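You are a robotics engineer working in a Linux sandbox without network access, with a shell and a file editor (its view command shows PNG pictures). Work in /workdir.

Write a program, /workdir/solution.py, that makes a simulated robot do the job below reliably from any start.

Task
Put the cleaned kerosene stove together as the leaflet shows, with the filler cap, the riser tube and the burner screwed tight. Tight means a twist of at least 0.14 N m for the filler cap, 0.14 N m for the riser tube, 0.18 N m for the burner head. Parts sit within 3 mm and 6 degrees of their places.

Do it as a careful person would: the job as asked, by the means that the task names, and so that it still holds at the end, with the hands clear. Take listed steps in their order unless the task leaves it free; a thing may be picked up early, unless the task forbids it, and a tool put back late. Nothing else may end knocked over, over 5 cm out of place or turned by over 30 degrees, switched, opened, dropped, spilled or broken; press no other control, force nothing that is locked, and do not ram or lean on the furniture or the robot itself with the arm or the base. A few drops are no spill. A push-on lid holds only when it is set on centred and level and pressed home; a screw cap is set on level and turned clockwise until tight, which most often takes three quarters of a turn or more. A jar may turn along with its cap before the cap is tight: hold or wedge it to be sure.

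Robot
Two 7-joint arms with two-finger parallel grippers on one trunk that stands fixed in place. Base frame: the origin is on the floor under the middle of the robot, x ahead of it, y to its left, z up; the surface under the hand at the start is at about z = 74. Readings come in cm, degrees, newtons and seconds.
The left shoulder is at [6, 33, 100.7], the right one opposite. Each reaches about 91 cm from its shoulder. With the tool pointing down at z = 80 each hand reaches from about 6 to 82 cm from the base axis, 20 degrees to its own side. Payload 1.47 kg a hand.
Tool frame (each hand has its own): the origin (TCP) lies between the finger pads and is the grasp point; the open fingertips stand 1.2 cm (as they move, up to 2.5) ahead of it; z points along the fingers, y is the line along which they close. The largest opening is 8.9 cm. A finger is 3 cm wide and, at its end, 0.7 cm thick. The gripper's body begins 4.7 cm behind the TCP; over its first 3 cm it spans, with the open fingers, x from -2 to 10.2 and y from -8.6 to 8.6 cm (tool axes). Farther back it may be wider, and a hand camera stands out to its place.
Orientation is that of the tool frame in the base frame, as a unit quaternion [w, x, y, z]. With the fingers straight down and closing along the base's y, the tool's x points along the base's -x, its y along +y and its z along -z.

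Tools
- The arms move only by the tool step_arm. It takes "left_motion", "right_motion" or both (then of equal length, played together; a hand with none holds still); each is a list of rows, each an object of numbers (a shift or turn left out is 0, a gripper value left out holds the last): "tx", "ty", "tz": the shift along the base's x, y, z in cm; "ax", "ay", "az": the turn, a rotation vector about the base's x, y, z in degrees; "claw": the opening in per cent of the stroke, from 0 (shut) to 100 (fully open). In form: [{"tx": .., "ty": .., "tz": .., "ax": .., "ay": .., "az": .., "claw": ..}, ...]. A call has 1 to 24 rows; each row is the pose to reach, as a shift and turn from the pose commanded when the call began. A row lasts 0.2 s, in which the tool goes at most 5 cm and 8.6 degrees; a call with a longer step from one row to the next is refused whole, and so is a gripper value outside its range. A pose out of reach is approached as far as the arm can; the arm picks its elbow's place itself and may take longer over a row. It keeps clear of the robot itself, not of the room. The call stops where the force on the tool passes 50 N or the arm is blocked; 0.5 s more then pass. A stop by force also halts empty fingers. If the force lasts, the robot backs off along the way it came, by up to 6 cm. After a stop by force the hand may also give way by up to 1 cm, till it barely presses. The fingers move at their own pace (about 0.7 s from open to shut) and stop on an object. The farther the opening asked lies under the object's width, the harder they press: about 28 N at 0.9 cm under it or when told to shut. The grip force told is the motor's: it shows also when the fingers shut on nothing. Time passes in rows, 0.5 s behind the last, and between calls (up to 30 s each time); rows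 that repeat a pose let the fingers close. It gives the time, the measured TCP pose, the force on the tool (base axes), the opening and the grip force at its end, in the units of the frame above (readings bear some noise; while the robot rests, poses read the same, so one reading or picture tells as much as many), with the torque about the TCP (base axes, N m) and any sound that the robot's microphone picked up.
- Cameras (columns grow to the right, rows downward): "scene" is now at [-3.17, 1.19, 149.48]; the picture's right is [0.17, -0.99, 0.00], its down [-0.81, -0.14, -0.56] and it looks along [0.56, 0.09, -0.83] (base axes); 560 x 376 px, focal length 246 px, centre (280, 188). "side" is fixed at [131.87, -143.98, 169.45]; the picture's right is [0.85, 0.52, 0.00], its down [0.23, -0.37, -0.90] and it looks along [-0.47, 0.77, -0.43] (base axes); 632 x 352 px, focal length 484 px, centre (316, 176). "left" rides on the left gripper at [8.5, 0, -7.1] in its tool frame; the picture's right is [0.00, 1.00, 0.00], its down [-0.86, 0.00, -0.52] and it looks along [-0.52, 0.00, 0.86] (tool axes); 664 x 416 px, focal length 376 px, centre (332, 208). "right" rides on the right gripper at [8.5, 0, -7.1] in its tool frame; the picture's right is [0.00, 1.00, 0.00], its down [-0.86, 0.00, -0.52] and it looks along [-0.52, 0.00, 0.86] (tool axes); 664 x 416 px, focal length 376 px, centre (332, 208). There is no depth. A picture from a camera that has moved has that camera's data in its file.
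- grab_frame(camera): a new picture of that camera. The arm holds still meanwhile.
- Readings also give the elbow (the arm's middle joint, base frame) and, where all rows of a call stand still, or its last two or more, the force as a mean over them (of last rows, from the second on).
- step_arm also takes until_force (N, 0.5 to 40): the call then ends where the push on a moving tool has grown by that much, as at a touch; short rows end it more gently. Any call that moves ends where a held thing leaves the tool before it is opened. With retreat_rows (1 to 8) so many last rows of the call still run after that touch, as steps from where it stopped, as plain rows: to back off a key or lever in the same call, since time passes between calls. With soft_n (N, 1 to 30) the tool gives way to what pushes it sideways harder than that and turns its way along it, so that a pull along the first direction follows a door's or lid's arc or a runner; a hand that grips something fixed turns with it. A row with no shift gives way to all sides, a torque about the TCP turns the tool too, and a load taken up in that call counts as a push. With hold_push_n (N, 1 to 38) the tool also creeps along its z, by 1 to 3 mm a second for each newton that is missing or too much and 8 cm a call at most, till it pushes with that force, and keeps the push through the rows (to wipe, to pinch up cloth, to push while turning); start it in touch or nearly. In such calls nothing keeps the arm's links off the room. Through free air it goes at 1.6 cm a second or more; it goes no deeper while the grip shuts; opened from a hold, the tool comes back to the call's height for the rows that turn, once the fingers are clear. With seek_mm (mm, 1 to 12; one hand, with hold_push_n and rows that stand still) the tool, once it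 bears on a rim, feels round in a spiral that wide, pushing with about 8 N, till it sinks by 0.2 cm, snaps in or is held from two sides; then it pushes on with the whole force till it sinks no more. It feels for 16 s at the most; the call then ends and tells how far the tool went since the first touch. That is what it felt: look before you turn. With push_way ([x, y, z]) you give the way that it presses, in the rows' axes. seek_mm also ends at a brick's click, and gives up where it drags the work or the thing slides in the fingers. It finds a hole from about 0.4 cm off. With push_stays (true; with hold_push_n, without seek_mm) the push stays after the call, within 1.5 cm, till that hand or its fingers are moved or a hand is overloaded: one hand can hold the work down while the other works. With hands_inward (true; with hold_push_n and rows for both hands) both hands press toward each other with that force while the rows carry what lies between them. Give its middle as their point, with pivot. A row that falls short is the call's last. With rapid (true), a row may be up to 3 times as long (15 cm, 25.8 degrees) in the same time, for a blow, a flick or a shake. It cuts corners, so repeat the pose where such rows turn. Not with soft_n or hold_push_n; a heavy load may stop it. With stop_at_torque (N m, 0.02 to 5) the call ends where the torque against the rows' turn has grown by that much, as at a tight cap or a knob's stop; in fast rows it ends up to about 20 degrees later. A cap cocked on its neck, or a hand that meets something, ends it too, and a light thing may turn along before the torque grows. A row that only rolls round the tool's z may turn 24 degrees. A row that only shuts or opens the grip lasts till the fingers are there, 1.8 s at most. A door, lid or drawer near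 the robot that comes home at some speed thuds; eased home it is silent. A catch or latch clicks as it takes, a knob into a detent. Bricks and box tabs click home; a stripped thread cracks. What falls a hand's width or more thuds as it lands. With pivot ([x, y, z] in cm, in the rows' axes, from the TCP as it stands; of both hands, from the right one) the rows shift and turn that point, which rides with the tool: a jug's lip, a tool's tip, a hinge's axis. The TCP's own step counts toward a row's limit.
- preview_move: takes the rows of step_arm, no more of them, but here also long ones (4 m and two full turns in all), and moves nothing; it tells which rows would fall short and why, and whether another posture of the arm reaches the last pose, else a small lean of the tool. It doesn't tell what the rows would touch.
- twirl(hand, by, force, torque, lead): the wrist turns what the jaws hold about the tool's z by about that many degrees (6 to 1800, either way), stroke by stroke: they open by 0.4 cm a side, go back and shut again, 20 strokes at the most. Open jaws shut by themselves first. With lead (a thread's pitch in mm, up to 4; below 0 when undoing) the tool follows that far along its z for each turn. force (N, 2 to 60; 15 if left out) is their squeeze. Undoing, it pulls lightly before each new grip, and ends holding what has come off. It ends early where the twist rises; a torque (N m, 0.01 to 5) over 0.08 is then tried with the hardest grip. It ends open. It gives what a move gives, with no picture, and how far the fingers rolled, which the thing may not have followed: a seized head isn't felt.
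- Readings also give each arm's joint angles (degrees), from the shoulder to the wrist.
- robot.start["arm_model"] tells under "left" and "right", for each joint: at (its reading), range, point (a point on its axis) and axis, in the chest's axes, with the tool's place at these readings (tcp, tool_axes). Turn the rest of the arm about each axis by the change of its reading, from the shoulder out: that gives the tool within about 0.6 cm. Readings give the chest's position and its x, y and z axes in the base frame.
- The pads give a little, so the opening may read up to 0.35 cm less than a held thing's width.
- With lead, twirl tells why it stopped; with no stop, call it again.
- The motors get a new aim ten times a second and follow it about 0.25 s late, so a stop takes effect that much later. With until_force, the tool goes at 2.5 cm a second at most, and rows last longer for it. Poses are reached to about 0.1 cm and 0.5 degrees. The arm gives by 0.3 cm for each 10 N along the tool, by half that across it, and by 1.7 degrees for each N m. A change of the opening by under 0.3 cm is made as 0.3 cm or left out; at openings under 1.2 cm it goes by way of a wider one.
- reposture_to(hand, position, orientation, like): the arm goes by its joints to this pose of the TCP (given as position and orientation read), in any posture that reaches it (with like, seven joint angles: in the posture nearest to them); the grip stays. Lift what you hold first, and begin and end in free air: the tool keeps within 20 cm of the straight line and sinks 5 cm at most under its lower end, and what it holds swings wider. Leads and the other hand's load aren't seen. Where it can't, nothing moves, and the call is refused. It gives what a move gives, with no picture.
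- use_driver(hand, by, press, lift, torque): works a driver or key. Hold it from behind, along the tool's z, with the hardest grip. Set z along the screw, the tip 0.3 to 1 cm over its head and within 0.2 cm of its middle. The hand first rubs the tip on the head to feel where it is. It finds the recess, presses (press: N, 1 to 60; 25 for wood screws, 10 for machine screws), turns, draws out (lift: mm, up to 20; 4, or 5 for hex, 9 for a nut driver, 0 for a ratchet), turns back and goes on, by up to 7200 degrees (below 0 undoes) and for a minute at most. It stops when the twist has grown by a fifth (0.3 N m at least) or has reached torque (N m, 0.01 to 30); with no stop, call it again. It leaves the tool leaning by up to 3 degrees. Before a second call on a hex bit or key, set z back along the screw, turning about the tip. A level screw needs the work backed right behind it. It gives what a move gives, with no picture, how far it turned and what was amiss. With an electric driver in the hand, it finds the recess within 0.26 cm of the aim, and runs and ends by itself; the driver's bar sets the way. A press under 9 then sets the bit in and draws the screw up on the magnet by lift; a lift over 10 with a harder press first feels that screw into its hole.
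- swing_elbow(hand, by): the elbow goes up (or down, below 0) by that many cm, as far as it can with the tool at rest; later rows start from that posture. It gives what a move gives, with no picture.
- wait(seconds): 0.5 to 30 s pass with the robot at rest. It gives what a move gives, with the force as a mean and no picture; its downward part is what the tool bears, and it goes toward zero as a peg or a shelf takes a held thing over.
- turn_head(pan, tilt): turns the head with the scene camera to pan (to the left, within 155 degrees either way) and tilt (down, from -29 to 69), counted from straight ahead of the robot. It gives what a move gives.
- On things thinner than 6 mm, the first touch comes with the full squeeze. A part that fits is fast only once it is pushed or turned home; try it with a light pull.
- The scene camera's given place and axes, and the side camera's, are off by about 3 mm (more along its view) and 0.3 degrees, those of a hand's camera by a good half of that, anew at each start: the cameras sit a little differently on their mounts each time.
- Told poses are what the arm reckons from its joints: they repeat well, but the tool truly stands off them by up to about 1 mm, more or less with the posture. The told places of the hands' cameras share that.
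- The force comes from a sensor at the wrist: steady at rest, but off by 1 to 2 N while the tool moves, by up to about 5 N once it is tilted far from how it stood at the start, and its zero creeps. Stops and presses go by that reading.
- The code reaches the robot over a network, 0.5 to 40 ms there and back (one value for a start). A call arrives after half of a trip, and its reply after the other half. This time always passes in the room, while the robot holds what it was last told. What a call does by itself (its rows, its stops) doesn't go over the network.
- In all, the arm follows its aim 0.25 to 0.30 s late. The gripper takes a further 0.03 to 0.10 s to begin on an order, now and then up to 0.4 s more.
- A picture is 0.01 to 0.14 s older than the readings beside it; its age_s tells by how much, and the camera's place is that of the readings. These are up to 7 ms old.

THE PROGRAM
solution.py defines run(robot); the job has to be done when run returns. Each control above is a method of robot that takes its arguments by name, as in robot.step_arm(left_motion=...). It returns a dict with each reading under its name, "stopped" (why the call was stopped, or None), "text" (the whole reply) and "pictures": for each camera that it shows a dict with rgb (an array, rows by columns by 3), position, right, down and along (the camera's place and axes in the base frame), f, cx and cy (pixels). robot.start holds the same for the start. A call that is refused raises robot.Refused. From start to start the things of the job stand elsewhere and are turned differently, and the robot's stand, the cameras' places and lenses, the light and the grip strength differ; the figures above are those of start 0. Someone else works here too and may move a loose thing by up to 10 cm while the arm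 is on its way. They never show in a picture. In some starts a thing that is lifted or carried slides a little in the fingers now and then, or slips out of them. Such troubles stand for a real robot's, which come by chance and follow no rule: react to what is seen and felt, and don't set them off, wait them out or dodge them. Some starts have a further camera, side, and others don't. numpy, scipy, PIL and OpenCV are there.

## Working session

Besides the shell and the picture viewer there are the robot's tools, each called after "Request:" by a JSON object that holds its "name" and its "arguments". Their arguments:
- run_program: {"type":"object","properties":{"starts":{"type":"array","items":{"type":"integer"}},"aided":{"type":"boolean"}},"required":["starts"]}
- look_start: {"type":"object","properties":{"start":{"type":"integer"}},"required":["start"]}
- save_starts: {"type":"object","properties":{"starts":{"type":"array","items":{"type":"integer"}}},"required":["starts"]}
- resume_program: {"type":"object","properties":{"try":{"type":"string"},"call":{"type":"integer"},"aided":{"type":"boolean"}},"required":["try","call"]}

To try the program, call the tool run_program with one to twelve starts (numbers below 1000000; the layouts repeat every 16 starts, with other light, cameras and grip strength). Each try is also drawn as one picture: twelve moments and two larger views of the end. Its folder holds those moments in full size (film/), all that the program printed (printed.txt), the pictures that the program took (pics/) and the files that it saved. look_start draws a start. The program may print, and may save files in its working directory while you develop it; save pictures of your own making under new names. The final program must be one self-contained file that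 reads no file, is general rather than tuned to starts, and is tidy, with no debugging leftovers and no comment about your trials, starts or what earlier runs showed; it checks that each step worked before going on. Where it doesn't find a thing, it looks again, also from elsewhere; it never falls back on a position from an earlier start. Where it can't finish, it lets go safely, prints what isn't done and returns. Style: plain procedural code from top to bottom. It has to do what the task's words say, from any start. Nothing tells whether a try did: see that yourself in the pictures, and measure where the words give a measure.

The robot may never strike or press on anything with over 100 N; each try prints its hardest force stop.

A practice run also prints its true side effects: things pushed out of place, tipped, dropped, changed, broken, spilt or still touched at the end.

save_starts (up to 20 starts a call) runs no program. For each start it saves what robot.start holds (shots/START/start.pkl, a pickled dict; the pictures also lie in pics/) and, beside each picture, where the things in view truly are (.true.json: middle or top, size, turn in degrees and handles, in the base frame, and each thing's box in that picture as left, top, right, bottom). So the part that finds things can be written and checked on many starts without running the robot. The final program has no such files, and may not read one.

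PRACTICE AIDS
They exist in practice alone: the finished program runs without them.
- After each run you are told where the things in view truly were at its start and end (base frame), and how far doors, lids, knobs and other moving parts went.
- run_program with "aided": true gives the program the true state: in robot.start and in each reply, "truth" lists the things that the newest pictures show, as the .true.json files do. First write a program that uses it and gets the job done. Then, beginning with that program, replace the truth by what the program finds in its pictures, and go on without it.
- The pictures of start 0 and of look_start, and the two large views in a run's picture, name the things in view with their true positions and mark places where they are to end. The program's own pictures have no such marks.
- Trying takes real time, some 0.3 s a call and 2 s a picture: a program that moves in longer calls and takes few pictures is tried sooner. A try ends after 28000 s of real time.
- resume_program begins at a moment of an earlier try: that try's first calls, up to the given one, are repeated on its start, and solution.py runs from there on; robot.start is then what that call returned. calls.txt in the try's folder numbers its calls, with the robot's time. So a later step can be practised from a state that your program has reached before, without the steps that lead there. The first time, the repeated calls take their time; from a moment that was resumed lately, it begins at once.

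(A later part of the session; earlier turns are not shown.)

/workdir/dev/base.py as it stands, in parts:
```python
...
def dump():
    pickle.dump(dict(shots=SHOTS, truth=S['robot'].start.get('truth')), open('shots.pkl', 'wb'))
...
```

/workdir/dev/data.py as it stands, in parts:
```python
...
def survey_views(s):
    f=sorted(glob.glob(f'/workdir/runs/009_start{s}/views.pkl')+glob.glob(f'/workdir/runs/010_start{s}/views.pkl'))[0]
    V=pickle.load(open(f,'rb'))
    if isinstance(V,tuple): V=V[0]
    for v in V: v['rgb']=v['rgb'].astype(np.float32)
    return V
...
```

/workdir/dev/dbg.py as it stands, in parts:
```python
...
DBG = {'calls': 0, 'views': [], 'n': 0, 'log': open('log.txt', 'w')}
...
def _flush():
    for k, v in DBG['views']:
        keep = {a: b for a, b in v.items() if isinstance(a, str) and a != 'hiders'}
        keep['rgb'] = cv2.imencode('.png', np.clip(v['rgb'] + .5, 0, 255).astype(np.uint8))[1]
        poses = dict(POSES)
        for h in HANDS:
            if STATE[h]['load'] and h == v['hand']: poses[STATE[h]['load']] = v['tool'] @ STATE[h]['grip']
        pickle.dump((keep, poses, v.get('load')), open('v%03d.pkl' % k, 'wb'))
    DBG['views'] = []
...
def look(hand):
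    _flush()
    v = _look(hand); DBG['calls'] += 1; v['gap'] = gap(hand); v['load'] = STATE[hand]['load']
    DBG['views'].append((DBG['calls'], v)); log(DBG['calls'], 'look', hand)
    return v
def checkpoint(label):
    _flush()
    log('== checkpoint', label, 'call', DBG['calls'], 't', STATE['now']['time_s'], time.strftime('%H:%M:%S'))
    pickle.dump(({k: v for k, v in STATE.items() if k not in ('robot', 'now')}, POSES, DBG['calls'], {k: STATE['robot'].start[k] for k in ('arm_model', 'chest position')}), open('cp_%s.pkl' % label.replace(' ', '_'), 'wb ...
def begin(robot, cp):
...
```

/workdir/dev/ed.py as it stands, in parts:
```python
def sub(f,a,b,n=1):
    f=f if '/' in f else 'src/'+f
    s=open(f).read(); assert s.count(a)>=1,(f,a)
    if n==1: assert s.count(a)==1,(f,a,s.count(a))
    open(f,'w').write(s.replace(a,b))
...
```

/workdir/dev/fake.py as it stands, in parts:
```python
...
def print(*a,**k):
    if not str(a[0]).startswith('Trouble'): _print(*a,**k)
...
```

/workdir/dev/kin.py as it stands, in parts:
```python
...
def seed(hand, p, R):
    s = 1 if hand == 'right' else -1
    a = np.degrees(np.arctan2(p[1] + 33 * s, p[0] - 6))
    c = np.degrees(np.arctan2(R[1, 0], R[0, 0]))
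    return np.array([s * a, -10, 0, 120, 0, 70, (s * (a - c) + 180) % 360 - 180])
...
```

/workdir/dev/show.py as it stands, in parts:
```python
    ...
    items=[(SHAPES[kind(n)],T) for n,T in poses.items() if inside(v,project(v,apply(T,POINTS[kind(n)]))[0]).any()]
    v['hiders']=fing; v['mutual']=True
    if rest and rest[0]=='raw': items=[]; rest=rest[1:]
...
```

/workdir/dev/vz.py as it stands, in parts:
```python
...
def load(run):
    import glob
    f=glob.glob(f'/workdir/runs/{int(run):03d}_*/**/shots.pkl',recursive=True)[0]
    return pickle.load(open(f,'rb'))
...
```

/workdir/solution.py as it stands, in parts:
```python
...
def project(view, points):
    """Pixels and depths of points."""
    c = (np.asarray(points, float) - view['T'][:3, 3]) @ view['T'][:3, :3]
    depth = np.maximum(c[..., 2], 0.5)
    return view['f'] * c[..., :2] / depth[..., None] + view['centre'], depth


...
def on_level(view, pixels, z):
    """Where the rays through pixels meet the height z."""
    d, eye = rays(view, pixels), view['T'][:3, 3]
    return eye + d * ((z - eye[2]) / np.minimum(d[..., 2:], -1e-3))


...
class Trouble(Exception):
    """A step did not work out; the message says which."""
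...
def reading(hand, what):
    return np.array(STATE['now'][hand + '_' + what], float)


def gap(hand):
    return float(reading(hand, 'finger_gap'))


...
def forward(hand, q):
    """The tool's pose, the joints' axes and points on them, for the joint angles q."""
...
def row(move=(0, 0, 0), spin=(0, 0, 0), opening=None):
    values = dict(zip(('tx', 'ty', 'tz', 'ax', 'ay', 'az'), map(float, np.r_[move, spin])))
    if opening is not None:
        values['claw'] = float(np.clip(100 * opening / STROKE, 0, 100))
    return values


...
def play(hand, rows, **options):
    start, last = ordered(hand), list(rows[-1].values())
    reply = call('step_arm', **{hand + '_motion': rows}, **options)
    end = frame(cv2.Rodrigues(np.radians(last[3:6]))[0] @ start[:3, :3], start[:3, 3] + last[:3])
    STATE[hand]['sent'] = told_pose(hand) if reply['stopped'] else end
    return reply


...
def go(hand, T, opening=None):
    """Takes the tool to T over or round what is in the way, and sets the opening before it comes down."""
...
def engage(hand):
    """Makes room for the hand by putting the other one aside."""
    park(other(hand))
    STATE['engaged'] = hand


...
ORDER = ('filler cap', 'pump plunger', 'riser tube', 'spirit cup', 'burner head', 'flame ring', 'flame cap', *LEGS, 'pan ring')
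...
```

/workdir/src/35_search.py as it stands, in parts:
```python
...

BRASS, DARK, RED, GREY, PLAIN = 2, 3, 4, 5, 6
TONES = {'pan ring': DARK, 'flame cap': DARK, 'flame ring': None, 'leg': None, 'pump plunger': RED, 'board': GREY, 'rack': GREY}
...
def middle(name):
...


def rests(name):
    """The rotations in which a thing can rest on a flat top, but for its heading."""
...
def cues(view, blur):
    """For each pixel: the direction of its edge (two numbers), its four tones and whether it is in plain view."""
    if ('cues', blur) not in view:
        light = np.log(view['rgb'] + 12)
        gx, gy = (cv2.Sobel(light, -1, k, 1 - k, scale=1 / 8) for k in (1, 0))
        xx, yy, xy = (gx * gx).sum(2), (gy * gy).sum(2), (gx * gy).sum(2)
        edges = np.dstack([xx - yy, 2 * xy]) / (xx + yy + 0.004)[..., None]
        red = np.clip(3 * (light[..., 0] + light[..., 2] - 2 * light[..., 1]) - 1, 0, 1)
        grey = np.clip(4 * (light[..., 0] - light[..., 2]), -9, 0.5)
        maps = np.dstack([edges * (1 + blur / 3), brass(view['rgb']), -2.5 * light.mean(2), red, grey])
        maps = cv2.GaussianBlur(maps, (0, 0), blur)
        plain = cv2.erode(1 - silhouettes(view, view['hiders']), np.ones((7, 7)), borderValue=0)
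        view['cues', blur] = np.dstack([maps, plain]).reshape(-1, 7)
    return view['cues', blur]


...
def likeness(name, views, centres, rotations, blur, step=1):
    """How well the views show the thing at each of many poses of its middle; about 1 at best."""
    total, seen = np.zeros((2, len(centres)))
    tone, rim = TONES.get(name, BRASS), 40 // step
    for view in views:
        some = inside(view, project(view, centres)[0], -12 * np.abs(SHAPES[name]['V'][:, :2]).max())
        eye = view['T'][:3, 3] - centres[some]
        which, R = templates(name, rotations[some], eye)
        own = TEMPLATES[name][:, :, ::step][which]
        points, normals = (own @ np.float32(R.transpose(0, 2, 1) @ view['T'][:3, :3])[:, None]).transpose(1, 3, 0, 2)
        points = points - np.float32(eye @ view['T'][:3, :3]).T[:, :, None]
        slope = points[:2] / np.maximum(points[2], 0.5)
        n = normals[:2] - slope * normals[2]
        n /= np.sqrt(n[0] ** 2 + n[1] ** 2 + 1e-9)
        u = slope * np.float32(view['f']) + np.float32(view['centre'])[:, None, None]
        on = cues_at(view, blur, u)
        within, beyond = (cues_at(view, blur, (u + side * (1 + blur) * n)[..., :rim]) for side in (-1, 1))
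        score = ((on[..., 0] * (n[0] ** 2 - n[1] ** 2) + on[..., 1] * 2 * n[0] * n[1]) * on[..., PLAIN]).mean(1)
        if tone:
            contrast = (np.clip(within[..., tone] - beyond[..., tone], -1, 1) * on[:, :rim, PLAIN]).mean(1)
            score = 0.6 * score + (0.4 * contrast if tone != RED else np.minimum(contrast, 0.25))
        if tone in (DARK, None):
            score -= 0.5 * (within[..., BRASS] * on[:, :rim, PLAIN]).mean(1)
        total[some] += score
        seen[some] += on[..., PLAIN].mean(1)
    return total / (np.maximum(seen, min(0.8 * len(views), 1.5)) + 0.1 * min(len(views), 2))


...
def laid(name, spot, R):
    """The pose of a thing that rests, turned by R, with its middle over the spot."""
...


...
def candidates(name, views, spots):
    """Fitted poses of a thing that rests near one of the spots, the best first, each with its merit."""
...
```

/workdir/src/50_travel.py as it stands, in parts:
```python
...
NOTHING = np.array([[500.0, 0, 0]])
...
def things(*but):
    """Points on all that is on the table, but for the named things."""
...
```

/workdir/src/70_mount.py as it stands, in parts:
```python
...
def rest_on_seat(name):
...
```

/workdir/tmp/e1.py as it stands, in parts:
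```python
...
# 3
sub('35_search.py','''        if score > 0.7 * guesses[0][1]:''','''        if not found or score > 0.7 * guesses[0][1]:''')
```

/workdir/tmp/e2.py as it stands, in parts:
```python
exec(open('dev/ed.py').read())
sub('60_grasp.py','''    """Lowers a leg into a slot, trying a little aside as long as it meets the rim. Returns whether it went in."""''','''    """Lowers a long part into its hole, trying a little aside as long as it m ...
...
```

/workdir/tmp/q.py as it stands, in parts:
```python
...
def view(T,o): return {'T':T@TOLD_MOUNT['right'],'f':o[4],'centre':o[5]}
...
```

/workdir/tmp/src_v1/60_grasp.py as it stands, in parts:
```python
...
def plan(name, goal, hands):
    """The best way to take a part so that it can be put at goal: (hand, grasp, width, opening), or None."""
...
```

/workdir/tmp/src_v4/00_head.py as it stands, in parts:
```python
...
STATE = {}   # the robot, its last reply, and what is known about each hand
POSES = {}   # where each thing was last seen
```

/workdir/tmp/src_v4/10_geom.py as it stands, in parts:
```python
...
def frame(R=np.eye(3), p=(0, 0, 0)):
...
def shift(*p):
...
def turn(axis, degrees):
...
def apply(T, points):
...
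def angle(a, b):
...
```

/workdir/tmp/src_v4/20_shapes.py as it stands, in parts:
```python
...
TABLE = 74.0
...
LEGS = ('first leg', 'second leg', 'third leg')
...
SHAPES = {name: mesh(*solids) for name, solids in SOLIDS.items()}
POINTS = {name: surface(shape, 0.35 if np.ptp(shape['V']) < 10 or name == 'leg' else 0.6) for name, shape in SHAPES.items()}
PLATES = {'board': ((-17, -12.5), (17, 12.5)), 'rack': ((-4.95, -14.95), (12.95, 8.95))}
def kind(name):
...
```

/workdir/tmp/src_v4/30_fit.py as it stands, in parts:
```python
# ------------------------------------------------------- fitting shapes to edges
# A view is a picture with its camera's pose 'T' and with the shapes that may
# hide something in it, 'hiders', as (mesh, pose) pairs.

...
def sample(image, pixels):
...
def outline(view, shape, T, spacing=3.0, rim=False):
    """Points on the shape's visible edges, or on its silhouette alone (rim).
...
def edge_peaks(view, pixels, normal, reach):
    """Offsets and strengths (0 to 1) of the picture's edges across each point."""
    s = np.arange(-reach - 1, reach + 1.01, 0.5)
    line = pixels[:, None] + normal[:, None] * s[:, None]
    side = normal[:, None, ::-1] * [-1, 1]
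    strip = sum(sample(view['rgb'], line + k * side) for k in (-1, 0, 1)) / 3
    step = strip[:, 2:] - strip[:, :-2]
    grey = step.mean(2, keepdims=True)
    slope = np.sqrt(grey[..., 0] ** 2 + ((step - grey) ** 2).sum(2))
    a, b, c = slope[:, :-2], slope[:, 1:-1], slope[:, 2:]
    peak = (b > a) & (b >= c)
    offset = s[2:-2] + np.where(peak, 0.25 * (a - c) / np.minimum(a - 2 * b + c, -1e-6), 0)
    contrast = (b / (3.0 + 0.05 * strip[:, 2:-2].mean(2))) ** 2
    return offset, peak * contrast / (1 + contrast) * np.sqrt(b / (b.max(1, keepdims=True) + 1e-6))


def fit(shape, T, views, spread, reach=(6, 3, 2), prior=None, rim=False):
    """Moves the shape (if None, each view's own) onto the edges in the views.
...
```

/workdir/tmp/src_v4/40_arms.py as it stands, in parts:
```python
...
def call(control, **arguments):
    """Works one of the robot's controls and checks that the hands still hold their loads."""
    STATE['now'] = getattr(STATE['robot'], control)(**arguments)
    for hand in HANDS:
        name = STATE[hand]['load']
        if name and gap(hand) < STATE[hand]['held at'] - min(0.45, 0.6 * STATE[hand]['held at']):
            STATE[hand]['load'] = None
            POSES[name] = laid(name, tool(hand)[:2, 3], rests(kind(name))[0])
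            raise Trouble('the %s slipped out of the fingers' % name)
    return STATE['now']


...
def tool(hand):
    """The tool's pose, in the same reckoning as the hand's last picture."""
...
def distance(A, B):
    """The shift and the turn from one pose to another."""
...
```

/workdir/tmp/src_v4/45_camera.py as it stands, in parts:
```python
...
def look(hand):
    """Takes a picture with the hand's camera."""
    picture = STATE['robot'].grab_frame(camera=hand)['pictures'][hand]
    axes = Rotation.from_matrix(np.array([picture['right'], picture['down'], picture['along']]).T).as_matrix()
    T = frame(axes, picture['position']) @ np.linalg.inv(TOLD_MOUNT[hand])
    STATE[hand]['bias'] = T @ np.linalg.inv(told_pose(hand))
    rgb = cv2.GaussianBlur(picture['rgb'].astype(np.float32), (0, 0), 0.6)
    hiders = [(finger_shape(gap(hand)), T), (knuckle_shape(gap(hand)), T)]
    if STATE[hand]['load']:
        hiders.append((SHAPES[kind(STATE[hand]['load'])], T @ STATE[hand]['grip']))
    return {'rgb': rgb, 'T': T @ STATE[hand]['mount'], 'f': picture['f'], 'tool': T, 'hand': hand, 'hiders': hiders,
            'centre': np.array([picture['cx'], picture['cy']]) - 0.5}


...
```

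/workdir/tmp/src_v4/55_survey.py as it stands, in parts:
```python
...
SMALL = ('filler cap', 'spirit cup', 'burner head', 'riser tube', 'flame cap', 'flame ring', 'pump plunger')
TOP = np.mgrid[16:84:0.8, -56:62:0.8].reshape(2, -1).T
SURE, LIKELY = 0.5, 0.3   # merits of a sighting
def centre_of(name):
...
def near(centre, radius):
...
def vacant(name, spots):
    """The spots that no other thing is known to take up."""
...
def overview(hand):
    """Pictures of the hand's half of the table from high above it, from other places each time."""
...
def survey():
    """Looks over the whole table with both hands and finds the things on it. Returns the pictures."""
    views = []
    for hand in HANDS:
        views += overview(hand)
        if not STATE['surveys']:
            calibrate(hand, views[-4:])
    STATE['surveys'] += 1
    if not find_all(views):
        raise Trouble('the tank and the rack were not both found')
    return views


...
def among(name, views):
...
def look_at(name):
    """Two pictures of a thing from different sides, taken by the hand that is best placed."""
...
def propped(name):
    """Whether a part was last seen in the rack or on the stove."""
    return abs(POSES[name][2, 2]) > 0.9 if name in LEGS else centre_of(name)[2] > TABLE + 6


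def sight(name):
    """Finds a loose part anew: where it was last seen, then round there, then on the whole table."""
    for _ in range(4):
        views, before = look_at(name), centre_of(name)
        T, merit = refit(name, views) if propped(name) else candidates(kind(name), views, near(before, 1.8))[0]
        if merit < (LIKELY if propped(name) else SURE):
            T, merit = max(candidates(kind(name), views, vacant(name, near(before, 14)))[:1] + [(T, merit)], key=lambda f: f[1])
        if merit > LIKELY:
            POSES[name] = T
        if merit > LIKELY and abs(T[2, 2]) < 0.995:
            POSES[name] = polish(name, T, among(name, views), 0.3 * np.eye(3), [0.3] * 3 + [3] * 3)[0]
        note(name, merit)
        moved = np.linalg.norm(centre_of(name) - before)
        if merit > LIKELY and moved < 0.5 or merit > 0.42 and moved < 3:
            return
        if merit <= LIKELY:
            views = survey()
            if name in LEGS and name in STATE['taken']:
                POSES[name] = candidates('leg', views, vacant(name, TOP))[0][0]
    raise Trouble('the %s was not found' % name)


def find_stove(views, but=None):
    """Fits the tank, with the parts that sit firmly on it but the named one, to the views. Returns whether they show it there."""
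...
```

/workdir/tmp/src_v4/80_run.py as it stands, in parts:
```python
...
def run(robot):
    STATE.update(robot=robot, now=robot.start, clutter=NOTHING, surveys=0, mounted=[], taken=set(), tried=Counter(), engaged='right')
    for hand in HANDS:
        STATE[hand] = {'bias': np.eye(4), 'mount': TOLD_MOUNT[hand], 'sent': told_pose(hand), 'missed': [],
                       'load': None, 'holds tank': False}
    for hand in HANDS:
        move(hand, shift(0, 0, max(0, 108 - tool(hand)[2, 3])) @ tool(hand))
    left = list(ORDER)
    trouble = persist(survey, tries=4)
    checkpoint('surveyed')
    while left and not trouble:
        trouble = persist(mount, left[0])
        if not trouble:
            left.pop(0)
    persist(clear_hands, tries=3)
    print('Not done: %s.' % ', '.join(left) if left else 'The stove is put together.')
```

```bash
cd /workdir && cp -r src tmp/src_v5 && cat > tmp/e3.py <<'E'
exec(open('dev/ed.py').read())
sub('35_search.py','BRASS, DARK, RED, GREY, PLAIN = 2, 3, 4, 5, 6','BRASS, DARK, RED, GREY, PLAIN, FRESH = range(2, 8)')
sub('35_search.py','''    """For each pixel: the direction of its edge (two numbers), its four tones and whether it is in plain view."""''',
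'''    """For each pixel: the direction of its edge (two numbers), its four tones, whether it is in plain view, and fresh too."""''')
sub('35_search.py','''        maps = np.dstack([edges * (1 + blur / 3), brass''','''        maps = np.dstack([edges * (1 + blur / 3) * view['fresh'][..., None], brass''')
sub('35_search.py','''np.dstack([maps, plain]).reshape(-1, 7)''','''np.dstack([maps, plain, plain * view['fresh']]).reshape(-1, 8)''')
sub('35_search.py','''-1, 1) * on[:, :rim, PLAIN]).mean(1)
            score = 0.6''','''-1, 1) * on[:, :rim, FRESH]).mean(1)
            score = 0.6''')
sub('30_fit.py','''# A view is a picture with its camera's pose 'T' and with the shapes that may
# hide something in it, 'hiders', as (mesh, pose) pairs.''','''# A view is a picture with its camera's pose 'T', with the shapes that may hide something
# in it, 'hiders', as (mesh, pose) pairs, and with a mask of the pixels whose edges count, 'fresh'.''')
sub('30_fit.py','''    return offset, peak * contrast''','''    return offset, peak * sample(view['fresh'], line[:, 2:-2]) * contrast''')
sub('45_camera.py',''''centre': np.array([picture['cx'], picture['cy']]) - 0.5}''',''''centre': np.array([picture['cx'], picture['cy']]) - 0.5, 'fresh': np.ones_like(rgb[..., 0])}''')
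sub('40_arms.py','''            POSES[name] = laid(name, tool(hand)[:2, 3], rests(kind(name))[0])
''','''            STATE['fallen'][name] = POSES[name], tool(hand) @ STATE[hand]['grip']
            STATE['lost'].add(name)
''')
sub('80_run.py','''taken=set(), tried''','''taken=set(), fallen={}, lost=set(), tried''')
sub('55_survey.py','''    return abs(POSES[name][2, 2]) > 0.9 if name in LEGS else centre_of(name)[2] > TABLE + 6
''','''    return name in STATE['fallen'] or (abs(POSES[name][2, 2]) > 0.9 if name in LEGS else centre_of(name)[2] > TABLE + 6)
''')
sub('55_survey.py','''    for _ in range(4):
        views, before = look_at(name), centre_of(name)
''','''    for _ in range(4):
        if name in STATE['lost']:
            recover(name)
        views, before = look_at(name), centre_of(name)
''')
sub('55_survey.py','''        if merit <= LIKELY:
            views = survey()
            if name in LEGS and name in STATE['taken']:
                POSES[name] = candidates('leg', views, vacant(name, TOP))[0][0]
''','''        if merit <= LIKELY and name in STATE['taken']:
            STATE['fallen'].setdefault(name, (POSES[name], POSES[name]))
            STATE['lost'].add(name)
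        elif merit <= LIKELY:
            survey()
''')
open('src/57_fallen.py','w').write('''# -------------------------------------------------------------- fallen parts


def relief(name):
    """A function that gives, over any points, the height of the top of all known things but the named one."""
    def cells(points):
        return tuple(np.clip((points[..., k] + 100) / 0.6, 0, 399).astype(int) for k in (0, 1))

    points, heights = things(name), np.full((400, 400), TABLE)
    np.maximum.at(heights, cells(points), points[:, 2])
    return lambda points: heights[cells(points)]


def unexplained(name, view):
    """The view without the edges of all other known things."""
    fresh = view['fresh'].copy()
    for thing in POSES.keys() - {name}:
        seen = {**view, 'hiders': [(SHAPES[kind(front)], T) for front, T in POSES.items() if front not in (name, thing, *PLATES)]}
        columns, rows = np.int32(outline(seen, SHAPES[kind(thing)], POSES[thing], 1.5)[1] + 0.5).T
        fresh[rows, columns] = 0
    return {**{key: view[key] for key in view if isinstance(key, str)}, 'fresh': cv2.erode(fresh, np.ones((5, 5)))}


def climb(name, views, centres, rotations, rounds):
    """Lets many poses of a thing's middle climb, each on its own, to likelier ones, and drops the worst round by round."""
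    chance, size = np.random.default_rng(0), np.ptp(SHAPES[name]['V'], axis=0).max()
    for count, tries, width, blur in rounds:
        change = chance.normal(0, width, (count, tries, 6)) * np.repeat([0.5, 1.6 / size], 3)
        change[:, 0] = 0
        centres = (centres[:count, None] + change[..., :3]).reshape(-1, 3)
        rotations = np.repeat(rotations[:count], tries, 0) @ Rotation.from_rotvec(change[..., 3:].reshape(-1, 3)).as_matrix()
        score = likeness(name, views, centres, rotations, blur, 1 + (blur > 2)).reshape(count, tries)
        best = (np.argmax(score, 1) + tries * np.arange(count))[np.argsort(-score.max(1))]
        centres, rotations = centres[best], rotations[best]
    return centres, rotations


def tumbled(name, views, spots):
    """Likely poses of a part that lies near one of the spots, on or against other things, turned in any way."""
    shape, chance, top = kind(name), np.random.default_rng(STATE['surveys']), relief(name)
    blur = 3 if name in SMALL else 6
    centres, rotations, scores = [], [], []
    for R in Rotation.random(400, random_state=chance).as_matrix():
        there = np.c_[spots[chance.choice(len(spots), 400)], np.zeros(400)]
        points = (POINTS[shape][::1 + len(POINTS[shape]) // 100] - middle(shape)) @ R.T
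        there[:, 2] = (top(points + there[:, None]) - points[:, 2]).max(1) - 0.2
        centres, rotations = centres + [there], rotations + [np.broadcast_to(R, (400, 3, 3))]
        scores.append(likeness(shape, views, there, rotations[-1], blur, 2))
    order = np.argsort(-np.concatenate(scores))
    centres, rotations = climb(shape, views, np.vstack(centres)[order], np.vstack(rotations)[order],
                               [(2000, 15, 1.5, blur), (1000, 20, 1, 3), (500, 30, 0.7, 3), (250, 40, 0.5, 2), (120, 50, 0.35, 1)])
    poses = [frame(R, centre - R @ middle(shape)) for centre, R in zip(centres, rotations)]
    found = []
    for T in poses:
        if all(distance(T, P)[0] > 1 or angle(T[:3, 2], P[:3, 2]) > 20 for P in found):
            found.append(T)
    if name in LEGS:
        ways = np.array([T @ shift(0, 0, 9.5) @ turn(X, flip) @ turn(Z, roll) @ shift(0, 0, slide - 9.5)
                         for T in found[:4] for flip in (0, 180) for roll in range(0, 360, 30) for slide in (-3, -1.5, 0, 1.5, 3)])
        centres, rotations = climb(shape, views, (ways @ [*middle(shape), 1])[:, :3], ways[:, :3, :3],
                                   [(len(ways), 30, 0.7, 2), (100, 60, 0.5, 2), (30, 100, 0.3, 1), (10, 200, 0.2, 1)])
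        found = [frame(R, centre - R @ middle(shape)) for centre, R in zip(centres, rotations)]
    return found[:6]


def recover(name):
    """Finds a part that has fallen: back where it was, on its seat, on the ground, or propped on something."""
    source, left = STATE['fallen'][name]
    spot, shape = apply(left, middle(kind(name))), kind(name)
    points = apply(left, POINTS[shape])
    POSES[name] = shift(0, 0, min((relief(name)(points) - points[:, 2]).max(), 0)) @ left
    views = look_at(name) + overview('left') + overview('right')
    STATE['surveys'] += 1
    find_stove(views)
    POSES[name] = locate(name, views, source, spot)
    STATE['lost'].remove(name)


def locate(name, views, source, spot):
    shape = kind(name)
    views = [unexplained(name, view) for view in views]
    guesses = [source, POSES[name], rest_on_seat(name)] + [T for T, _ in candidates(shape, views, vacant(name, TOP))]
    guesses += tumbled(name, views, near(spot, 14 if name in SMALL else 20))
    found = []
    for POSES[name] in guesses:
        T, support = fit(SHAPES[shape], POSES[name], among(name, views), [0.4] * 3 + [6] * 3, (6, 3, 2))
        like = likeness(shape, views, apply(T, middle(shape))[None], T[None, :3, :3], 1)[0]
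        log('   guess', apply(T, middle(shape)), T[:3, 2], round(support, 2), round(like, 2))
        found.append(((support + like) / 2, T))
    return max(found, key=lambda f: f[0])[1]
''')
E
python3 tmp/e3.py
cat > tmp/t1.py <<'E'
exec(open('/workdir/dev/data.py').read())
log=print
def note(*a): pass
s=int(sys.argv[1]); V=survey_views(s)
for v in V:
    v['fresh']=np.ones_like(v['rgb'][...,0])
    for k in [k for k in v if not isinstance(k,str)]: del v[k]
P,c,st=pickle.load(open(f'/workdir/tmp/scene{s}.pkl','rb')); POSES.update(P)
STATE.update(clutter=np.r_[c,NOTHING],surveys=1,mounted=[],left={'load':None},right={'load':None})
for name in sys.argv[2:]:
    t0=time.time(); T0=POSES[name]; print(name,centre_of(name),T0[:3,2])
    spot=centre_of(name)+[5,-4,0]; POSES[name]=shift(5,-4,0)@T0
    T=locate(name,V,POSES[name],spot); POSES[name]=T0; print('->',apply(T,middle(kind(name))),T[:3,2],time.time()-t0)
E
export OMP_NUM_THREADS=1; python3 tmp/t1.py 11 "burner head" "first leg" "flame ring" 2>&1 | tail -50
```

```text
burner head [44.96 -4.28 76.08] [-0.03  0.9   0.44]
   guess [49.83 -8.32 76.22] [-0.05  0.9   0.44] 0.01 0.01
   guess [49.83 -8.32 76.22] [-0.05  0.9   0.44] 0.01 0.01
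   guess [34.77 11.23 88.98] [-0. -0.  1.] 0.0 -0.0
   guess [44.96 -4.28 76.08] [-0.03  0.9   0.44] 0.51 0.71
   guess [44.95 -4.28 76.07] [-0.03  0.9   0.44] 0.51 0.71
   guess [44.95 -4.27 76.02] [-0.03  0.89  0.45] 0.48 0.72
   guess [44.93 -4.   74.78] [-0.    0.55  0.83] 0.23 0.42
-> [44.96 -4.28 76.08] [-0.03  0.9   0.44] 8.246211767196655
first leg [44.67 30.95 84.1 ] [-0.    0.03  1.  ]
   guess [49.78 26.82 84.15] [-0.02  0.06  1.  ] 0.03 0.04
   guess [49.78 26.82 84.15] [-0.02  0.06  1.  ] 0.03 0.04
   guess [31.24  4.6  85.16] [0. 0. 1.] 0.02 -0.1
   guess [ 67.38 -15.06  74.87] [-0.18 -0.98 -0.05] 0.39 0.57
   guess [ 66.81 -17.36  75.01] [-0.19 -0.98 -0.03] 0.43 0.53
   guess [ 21.31 -26.3   73.58] [ 0. -1. -0.] 0.38 0.67
   guess [ 64.68 -22.6   74.23] [-0.22 -0.97  0.03] 0.29 0.48
   guess [ 64.02 -25.86  74.27] [-0.21 -0.98  0.02] 0.28 0.49
   guess [46.43 16.97 78.75] [-0.3  -0.22 -0.93] 0.05 0.48
   guess [45.97 17.12 78.09] [-0.31 -0.22 -0.93] 0.05 0.42
   guess [42.38 22.14 85.27] [0.43 0.09 0.9 ] 0.07 0.51
   guess [46.37 17.07 78.91] [-0.3  -0.23 -0.93] 0.04 0.51
   guess [43.34 16.13 80.61] [0.28 0.25 0.93] 0.08 0.5
   guess [43.61 16.04 80.81] [0.34 0.27 0.9 ] 0.06 0.45
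-> [ 21.31 -26.3   73.58] [ 0. -1. -0.] 17.587181568145752
flame ring [ 37.03 -12.53  75.67] [-0. -0.  1.]
   guess [ 41.89 -16.54  75.71] [-0.   -0.01  1.  ] 0.03 0.04
   guess [ 41.89 -16.54  75.71] [-0.   -0.01  1.  ] 0.03 0.04
   guess [34.78 11.24 90.48] [-0.  0.  1.] 0.0 0.0
   guess [ 37.   -12.56  75.52] [ 0.01 -0.02  1.  ] 0.45 0.82
   guess [ 36.99 -12.57  75.48] [-0.02  0.02 -1.  ] 0.45 0.86
   guess [ 36.99 -12.58  75.4 ] [-0.06  0.04 -1.  ] 0.4 0.86
   guess [ 37.12 -12.58  75.53] [-0.1   0.03 -0.99] 0.35 0.86
   guess [ 37.04 -12.56  75.28] [0.11 0.02 0.99] 0.32 0.86
   guess [ 37.15 -12.59  75.52] [ 0.11 -0.03  0.99] 0.36 0.86
   guess [ 36.96 -12.54  75.05] [-0.07 -0.11 -0.99] 0.33 0.86
-> [ 36.99 -12.57  75.48] [-0.02  0.02 -1.  ] 8.585951089859009
```

```bash
cd /workdir && cat > tmp/e4.py <<'E'
exec(open('dev/ed.py').read())
sub('45_camera.py',"""'hand': hand, 'hiders': hiders,
            'centre': np.array([picture['cx'], picture['cy']]) - 0.5, 'fresh'""","""'hand': hand, 'gap': gap(hand),
            'hiders': hiders, 'centre': np.array([picture['cx'], picture['cy']]) - 0.5, 'fresh'""")
sub('55_survey.py','''    """Looks over the whole table with both hands and finds the things on it. Returns the pictures."""''','''    """Looks over the whole table with both hands and finds the things on it."""''')
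sub('55_survey.py','''        raise Trouble('the tank and the rack were not both found')
    return views
''','''        raise Trouble('the tank and the rack were not both found')
    STATE['overview'] = views
''')
sub('57_fallen.py','''def unexplained(name, view):''','''def look_again(before):
    """Takes a picture from the same place as an earlier one. Only what has changed in it counts as fresh."""
    engage(before['hand'])
    go(before['hand'], before['tool'], before['gap'])
    view = look(before['hand'])
    return changes(view, before)


def changes(view, before):
    pixels = np.moveaxis(np.indices(view['fresh'].shape)[::-1], 0, -1)
    new, old = np.log(view['rgb'] + 12), np.log(sample(before['rgb'], project(before, on_level(view, pixels, TABLE))[0]) + 12)
    old += np.median(new - old, (0, 1))
    beyond = np.maximum(new - cv2.dilate(old, np.ones((3, 3))), cv2.erode(old, np.ones((3, 3))) - new).max(2)
    return {**view, 'fresh': cv2.dilate(np.float32(cv2.blur(beyond, (3, 3)) > 0.06), np.ones((7, 7)))}


def unexplained(name, view):''')
sub('57_fallen.py','''    views = look_at(name) + overview('left') + overview('right')
    STATE['surveys'] += 1
    find_stove(views)
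''','''    views = look_at(name) + [look_again(view) for view in STATE['overview']]
    find_stove(views)
''')
sub('57_fallen.py','''np.random.default_rng(STATE['surveys'])''','''np.random.default_rng()''')
E
python3 tmp/e4.py
cat > dev/drop.py <<'E'
# ---- development only: lets parts fall on purpose, to try the recovery
import random
DROP = {}
TRUE_NAME = lambda n: 'stove leg' if n in LEGS else n
def _fall(hand, phase):
    name = STATE[hand]['load']
    if not name or DROP.get(name) != phase: return
    DROP[name] = None
    STATE['fallen'][name] = POSES[name], tool(hand) @ STATE[hand]['grip']; STATE['lost'].add(name); STATE[hand]['load'] = None
    log('DROP', name, phase, apply(STATE['fallen'][name][1], middle(kind(name))))
    play(hand, [row(opening=gap(hand) + 1.6)] * 7)
    raise Trouble('the %s slipped out of the fingers' % name)
_take, _jump, _in_hand, _lower, _locate, _look2 = take, jump, in_hand, lower, locate, look
def take(name, plan):
    _take(name, plan); _fall(plan['hand'], 'lift')
def jump(hand, T, q):
    if DROP.get(STATE[hand]['load']) == 'carry' and distance(tool(hand), T)[0] > 8:
        q0 = reading(hand, 'joint angles'); m = q0 + (q - q0) * random.uniform(0.3, 0.85)
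        if _jump(hand, forward(hand, m)[0], m): _fall(hand, 'carry')
    return _jump(hand, T, q)
def in_hand(hand, view):
    s = _in_hand(hand, view)
    if random.random() < 0.6: _fall(hand, 'hover')
    return s
def lower(hand, goal, force):
    _fall(hand, 'hover'); _fall(hand, 'carry')
    return _lower(hand, goal, force)
TRUTH = {}
class _Spy:
    def __init__(s, r): s.r = r
    def __getattr__(s, k): return getattr(s.r, k)
    def grab_frame(s, **a):
        r = s.r.grab_frame(**a)
        for t in r.get('truth') or []:
            TRUTH[t['name'], tuple(np.round(np.array(t['centre']) / 1.5)) if t['name'] == 'stove leg' else 0] = t
        return r
_recover = recover
def recover(name):
    TRUTH.clear(); _recover(name)
def _pack(v):
    d = {a: b for a, b in v.items() if isinstance(a, str) and a not in ('hiders', 'fresh')}
    d['rgb'] = cv2.imencode('.png', np.clip(v['rgb'] + .5, 0, 255).astype(np.uint8))[1]
    return d
def locate(name, views, source, spot):
    pickle.dump({'name': name, 'views': [_pack(v) for v in views], 'before': [_pack(v) for v in STATE['overview']], 'source': source, 'spot': spot,
                 'poses': dict(POSES), 'truth': list(TRUTH.values()), 'fallen': STATE['fallen'][name],
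                 'state': {k: v for k, v in STATE.items() if k not in ('robot', 'now', 'overview')},
                 'start': {k: STATE['robot'].start[k] for k in ('arm_model', 'chest position')}}, open('drop%04d.pkl' % DBG['calls'], 'wb'))
    T = _locate(name, views, source, spot); c = apply(T, middle(kind(name)))
    known = [centre_of(l) for l in LEGS if l != name]
    ts = [t for t in TRUTH.values() if t['name'] == TRUE_NAME(name) and (name not in LEGS or min(np.linalg.norm(k - t['centre']) for k in known) > 1)]
    log('LOCATED', name, c, round(angle(T[:3, 2], Z)), 'true', [(t['centre'], t['tilt'], round(float(np.linalg.norm(c - t['centre'])), 1)) for t in ts])
    return T
NEEDS = {'spirit cup': ['riser tube'], 'burner head': ['riser tube'], 'flame ring': ['burner head'], 'flame cap': ['burner head'], 'pan ring': list(LEGS)}
_persist, _run2 = persist, run
def persist(step, *a, tries=7):
    if step is not mount: return _persist(step, *a, tries=tries)
    if any(n not in STATE['mounted'] for n in NEEDS.get(a[0], [])): log('SKIPPED', a[0]); return None
    try: t = _persist(step, *a, tries=5)
    except Exception:
        import traceback; log(traceback.format_exc()); t = 'crash'
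    if t: log('FAILED', a[0], t); _persist(free_hands, tries=2)
    return None
def run(robot):
    random.seed(str(robot.start['left_position']) + str(robot.start['pictures']['left']['rgb'].sum()))
    for name in ORDER:
        if random.random() < {'pan ring': 1, 'riser tube': 0.4, 'burner head': 0.5}.get(name, 0.6):
            DROP[name] = random.choice(['lift', 'carry', 'hover', 'hover'])
    log('DROPS', DROP)
    _run2(_Spy(robot))
E
sed -i "s/if k not in ('robot', 'now')}, POSES/if k not in ('robot', 'now', 'overview')}, POSES/; s/a != 'hiders'}/a not in ('hiders', 'fresh')}/" dev/dbg.py
sed -i "s/v\['hiders'\]=fing;/v['hiders']=fing; v['fresh']=np.ones_like(v['rgb'][...,0]);/" dev/show.py
dev/build.sh dbg.py drop.py; python3 -c "
import pickle; s=pickle.load(open('/workdir/shots/11/start.pkl','rb')); print(s['pictures'].keys())"; python3 -m pyflakes solution.py 2>&1 | head; df -h /workdir | tail -1; free -g | head -2; du -sh runs
```

```text
dict_keys(['scene', 'right', 'left', 'side'])
python3.13: No module named pyflakes
/dev/vda        252G  4.2G   77G   6% /
               total        used        free      shared  buff/cache   available
Mem:               3           0           3           0           0           3
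2.5G	runs
```

```bash
cd /workdir && cat > tmp/e5.py <<'E'
exec(open('dev/ed.py').read())
sub('35_search.py',"""    if ('cues', blur) not in view:""","""    if blur not in view['cues']:""")
sub('35_search.py',"""view['cues', blur]""","""view['cues'][blur]""",2)
sub('45_camera.py',"""'fresh': np.ones_like(rgb[..., 0])}""","""'fresh': np.ones_like(rgb[..., 0]), 'cues': {}}""")
sub('55_survey.py',"""    STATE['overview'] = views
""","""    STATE['overview'] = [{**view, 'cues': {}} for view in views]
""")
sub('57_fallen.py',"""    return {**{key: view[key] for key in view if isinstance(key, str)}, 'fresh': cv2.erode(fresh, np.ones((5, 5)))}""","""    return {**view, 'fresh': cv2.erode(fresh, np.ones((5, 5))), 'cues': {}}""")
sub('57_fallen.py',"""    fresh = view['fresh'].copy()""","""    fresh = np.ones_like(view['fresh'])""")
sub('57_fallen.py',"""'fresh': cv2.erode(fresh, np.ones((5, 5))), 'cues'""","""'fresh': view['fresh'] * cv2.erode(fresh, np.ones((5, 5))), 'cues'""")
sub('dev/dbg.py',"('hiders', 'fresh')","('hiders', 'fresh', 'cues')")
sub('dev/drop.py',"('hiders', 'fresh')","('hiders', 'fresh', 'cues')")
sub('dev/data.py',"for v in V: v['rgb']=v['rgb'].astype(np.float32)","for v in V: v['rgb']=v['rgb'].astype(np.float32); v['cues']={}; v['fresh']=np.ones_like(v['rgb'][...,0])")
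E
python3 tmp/e5.py; grep -n "among(name" src/*.py | head -20; dev/build.sh dbg.py drop.py; export OMP_NUM_THREADS=1; python3 tmp/t1.py 11 "flame cap" 2>&1 | tail -3
```

```text
src/55_survey.py:105:def among(name, views):
src/55_survey.py:159:    return best_fit(SHAPES[kind(name)], starts, among(name, views), spread, (8, 4, 2.5, 2))
src/55_survey.py:179:            POSES[name] = polish(name, T, among(name, views), 0.3 * np.eye(3), [0.3] * 3 + [3] * 3)[0]
src/57_fallen.py:101:        T, support = fit(SHAPES[shape], POSES[name], among(name, views), [0.4] * 3 + [6] * 3, (6, 3, 2))
src/60_grasp.py:144:    T, support = polish(name, P, among(name, [view]), 0.25 * view['T'][:3, :2].T, spread, (7, 4, 2.5, 2))
   guess [ 35.28 -22.61  75.73] [0.18 0.14 0.97] 0.44 0.93
   guess [ 35.23 -22.6   75.83] [-0.04  0.12  0.99] 0.51 0.89
-> [ 35.27 -22.63  75.82] [ 0.1  -0.08  0.99] 7.508652687072754
```

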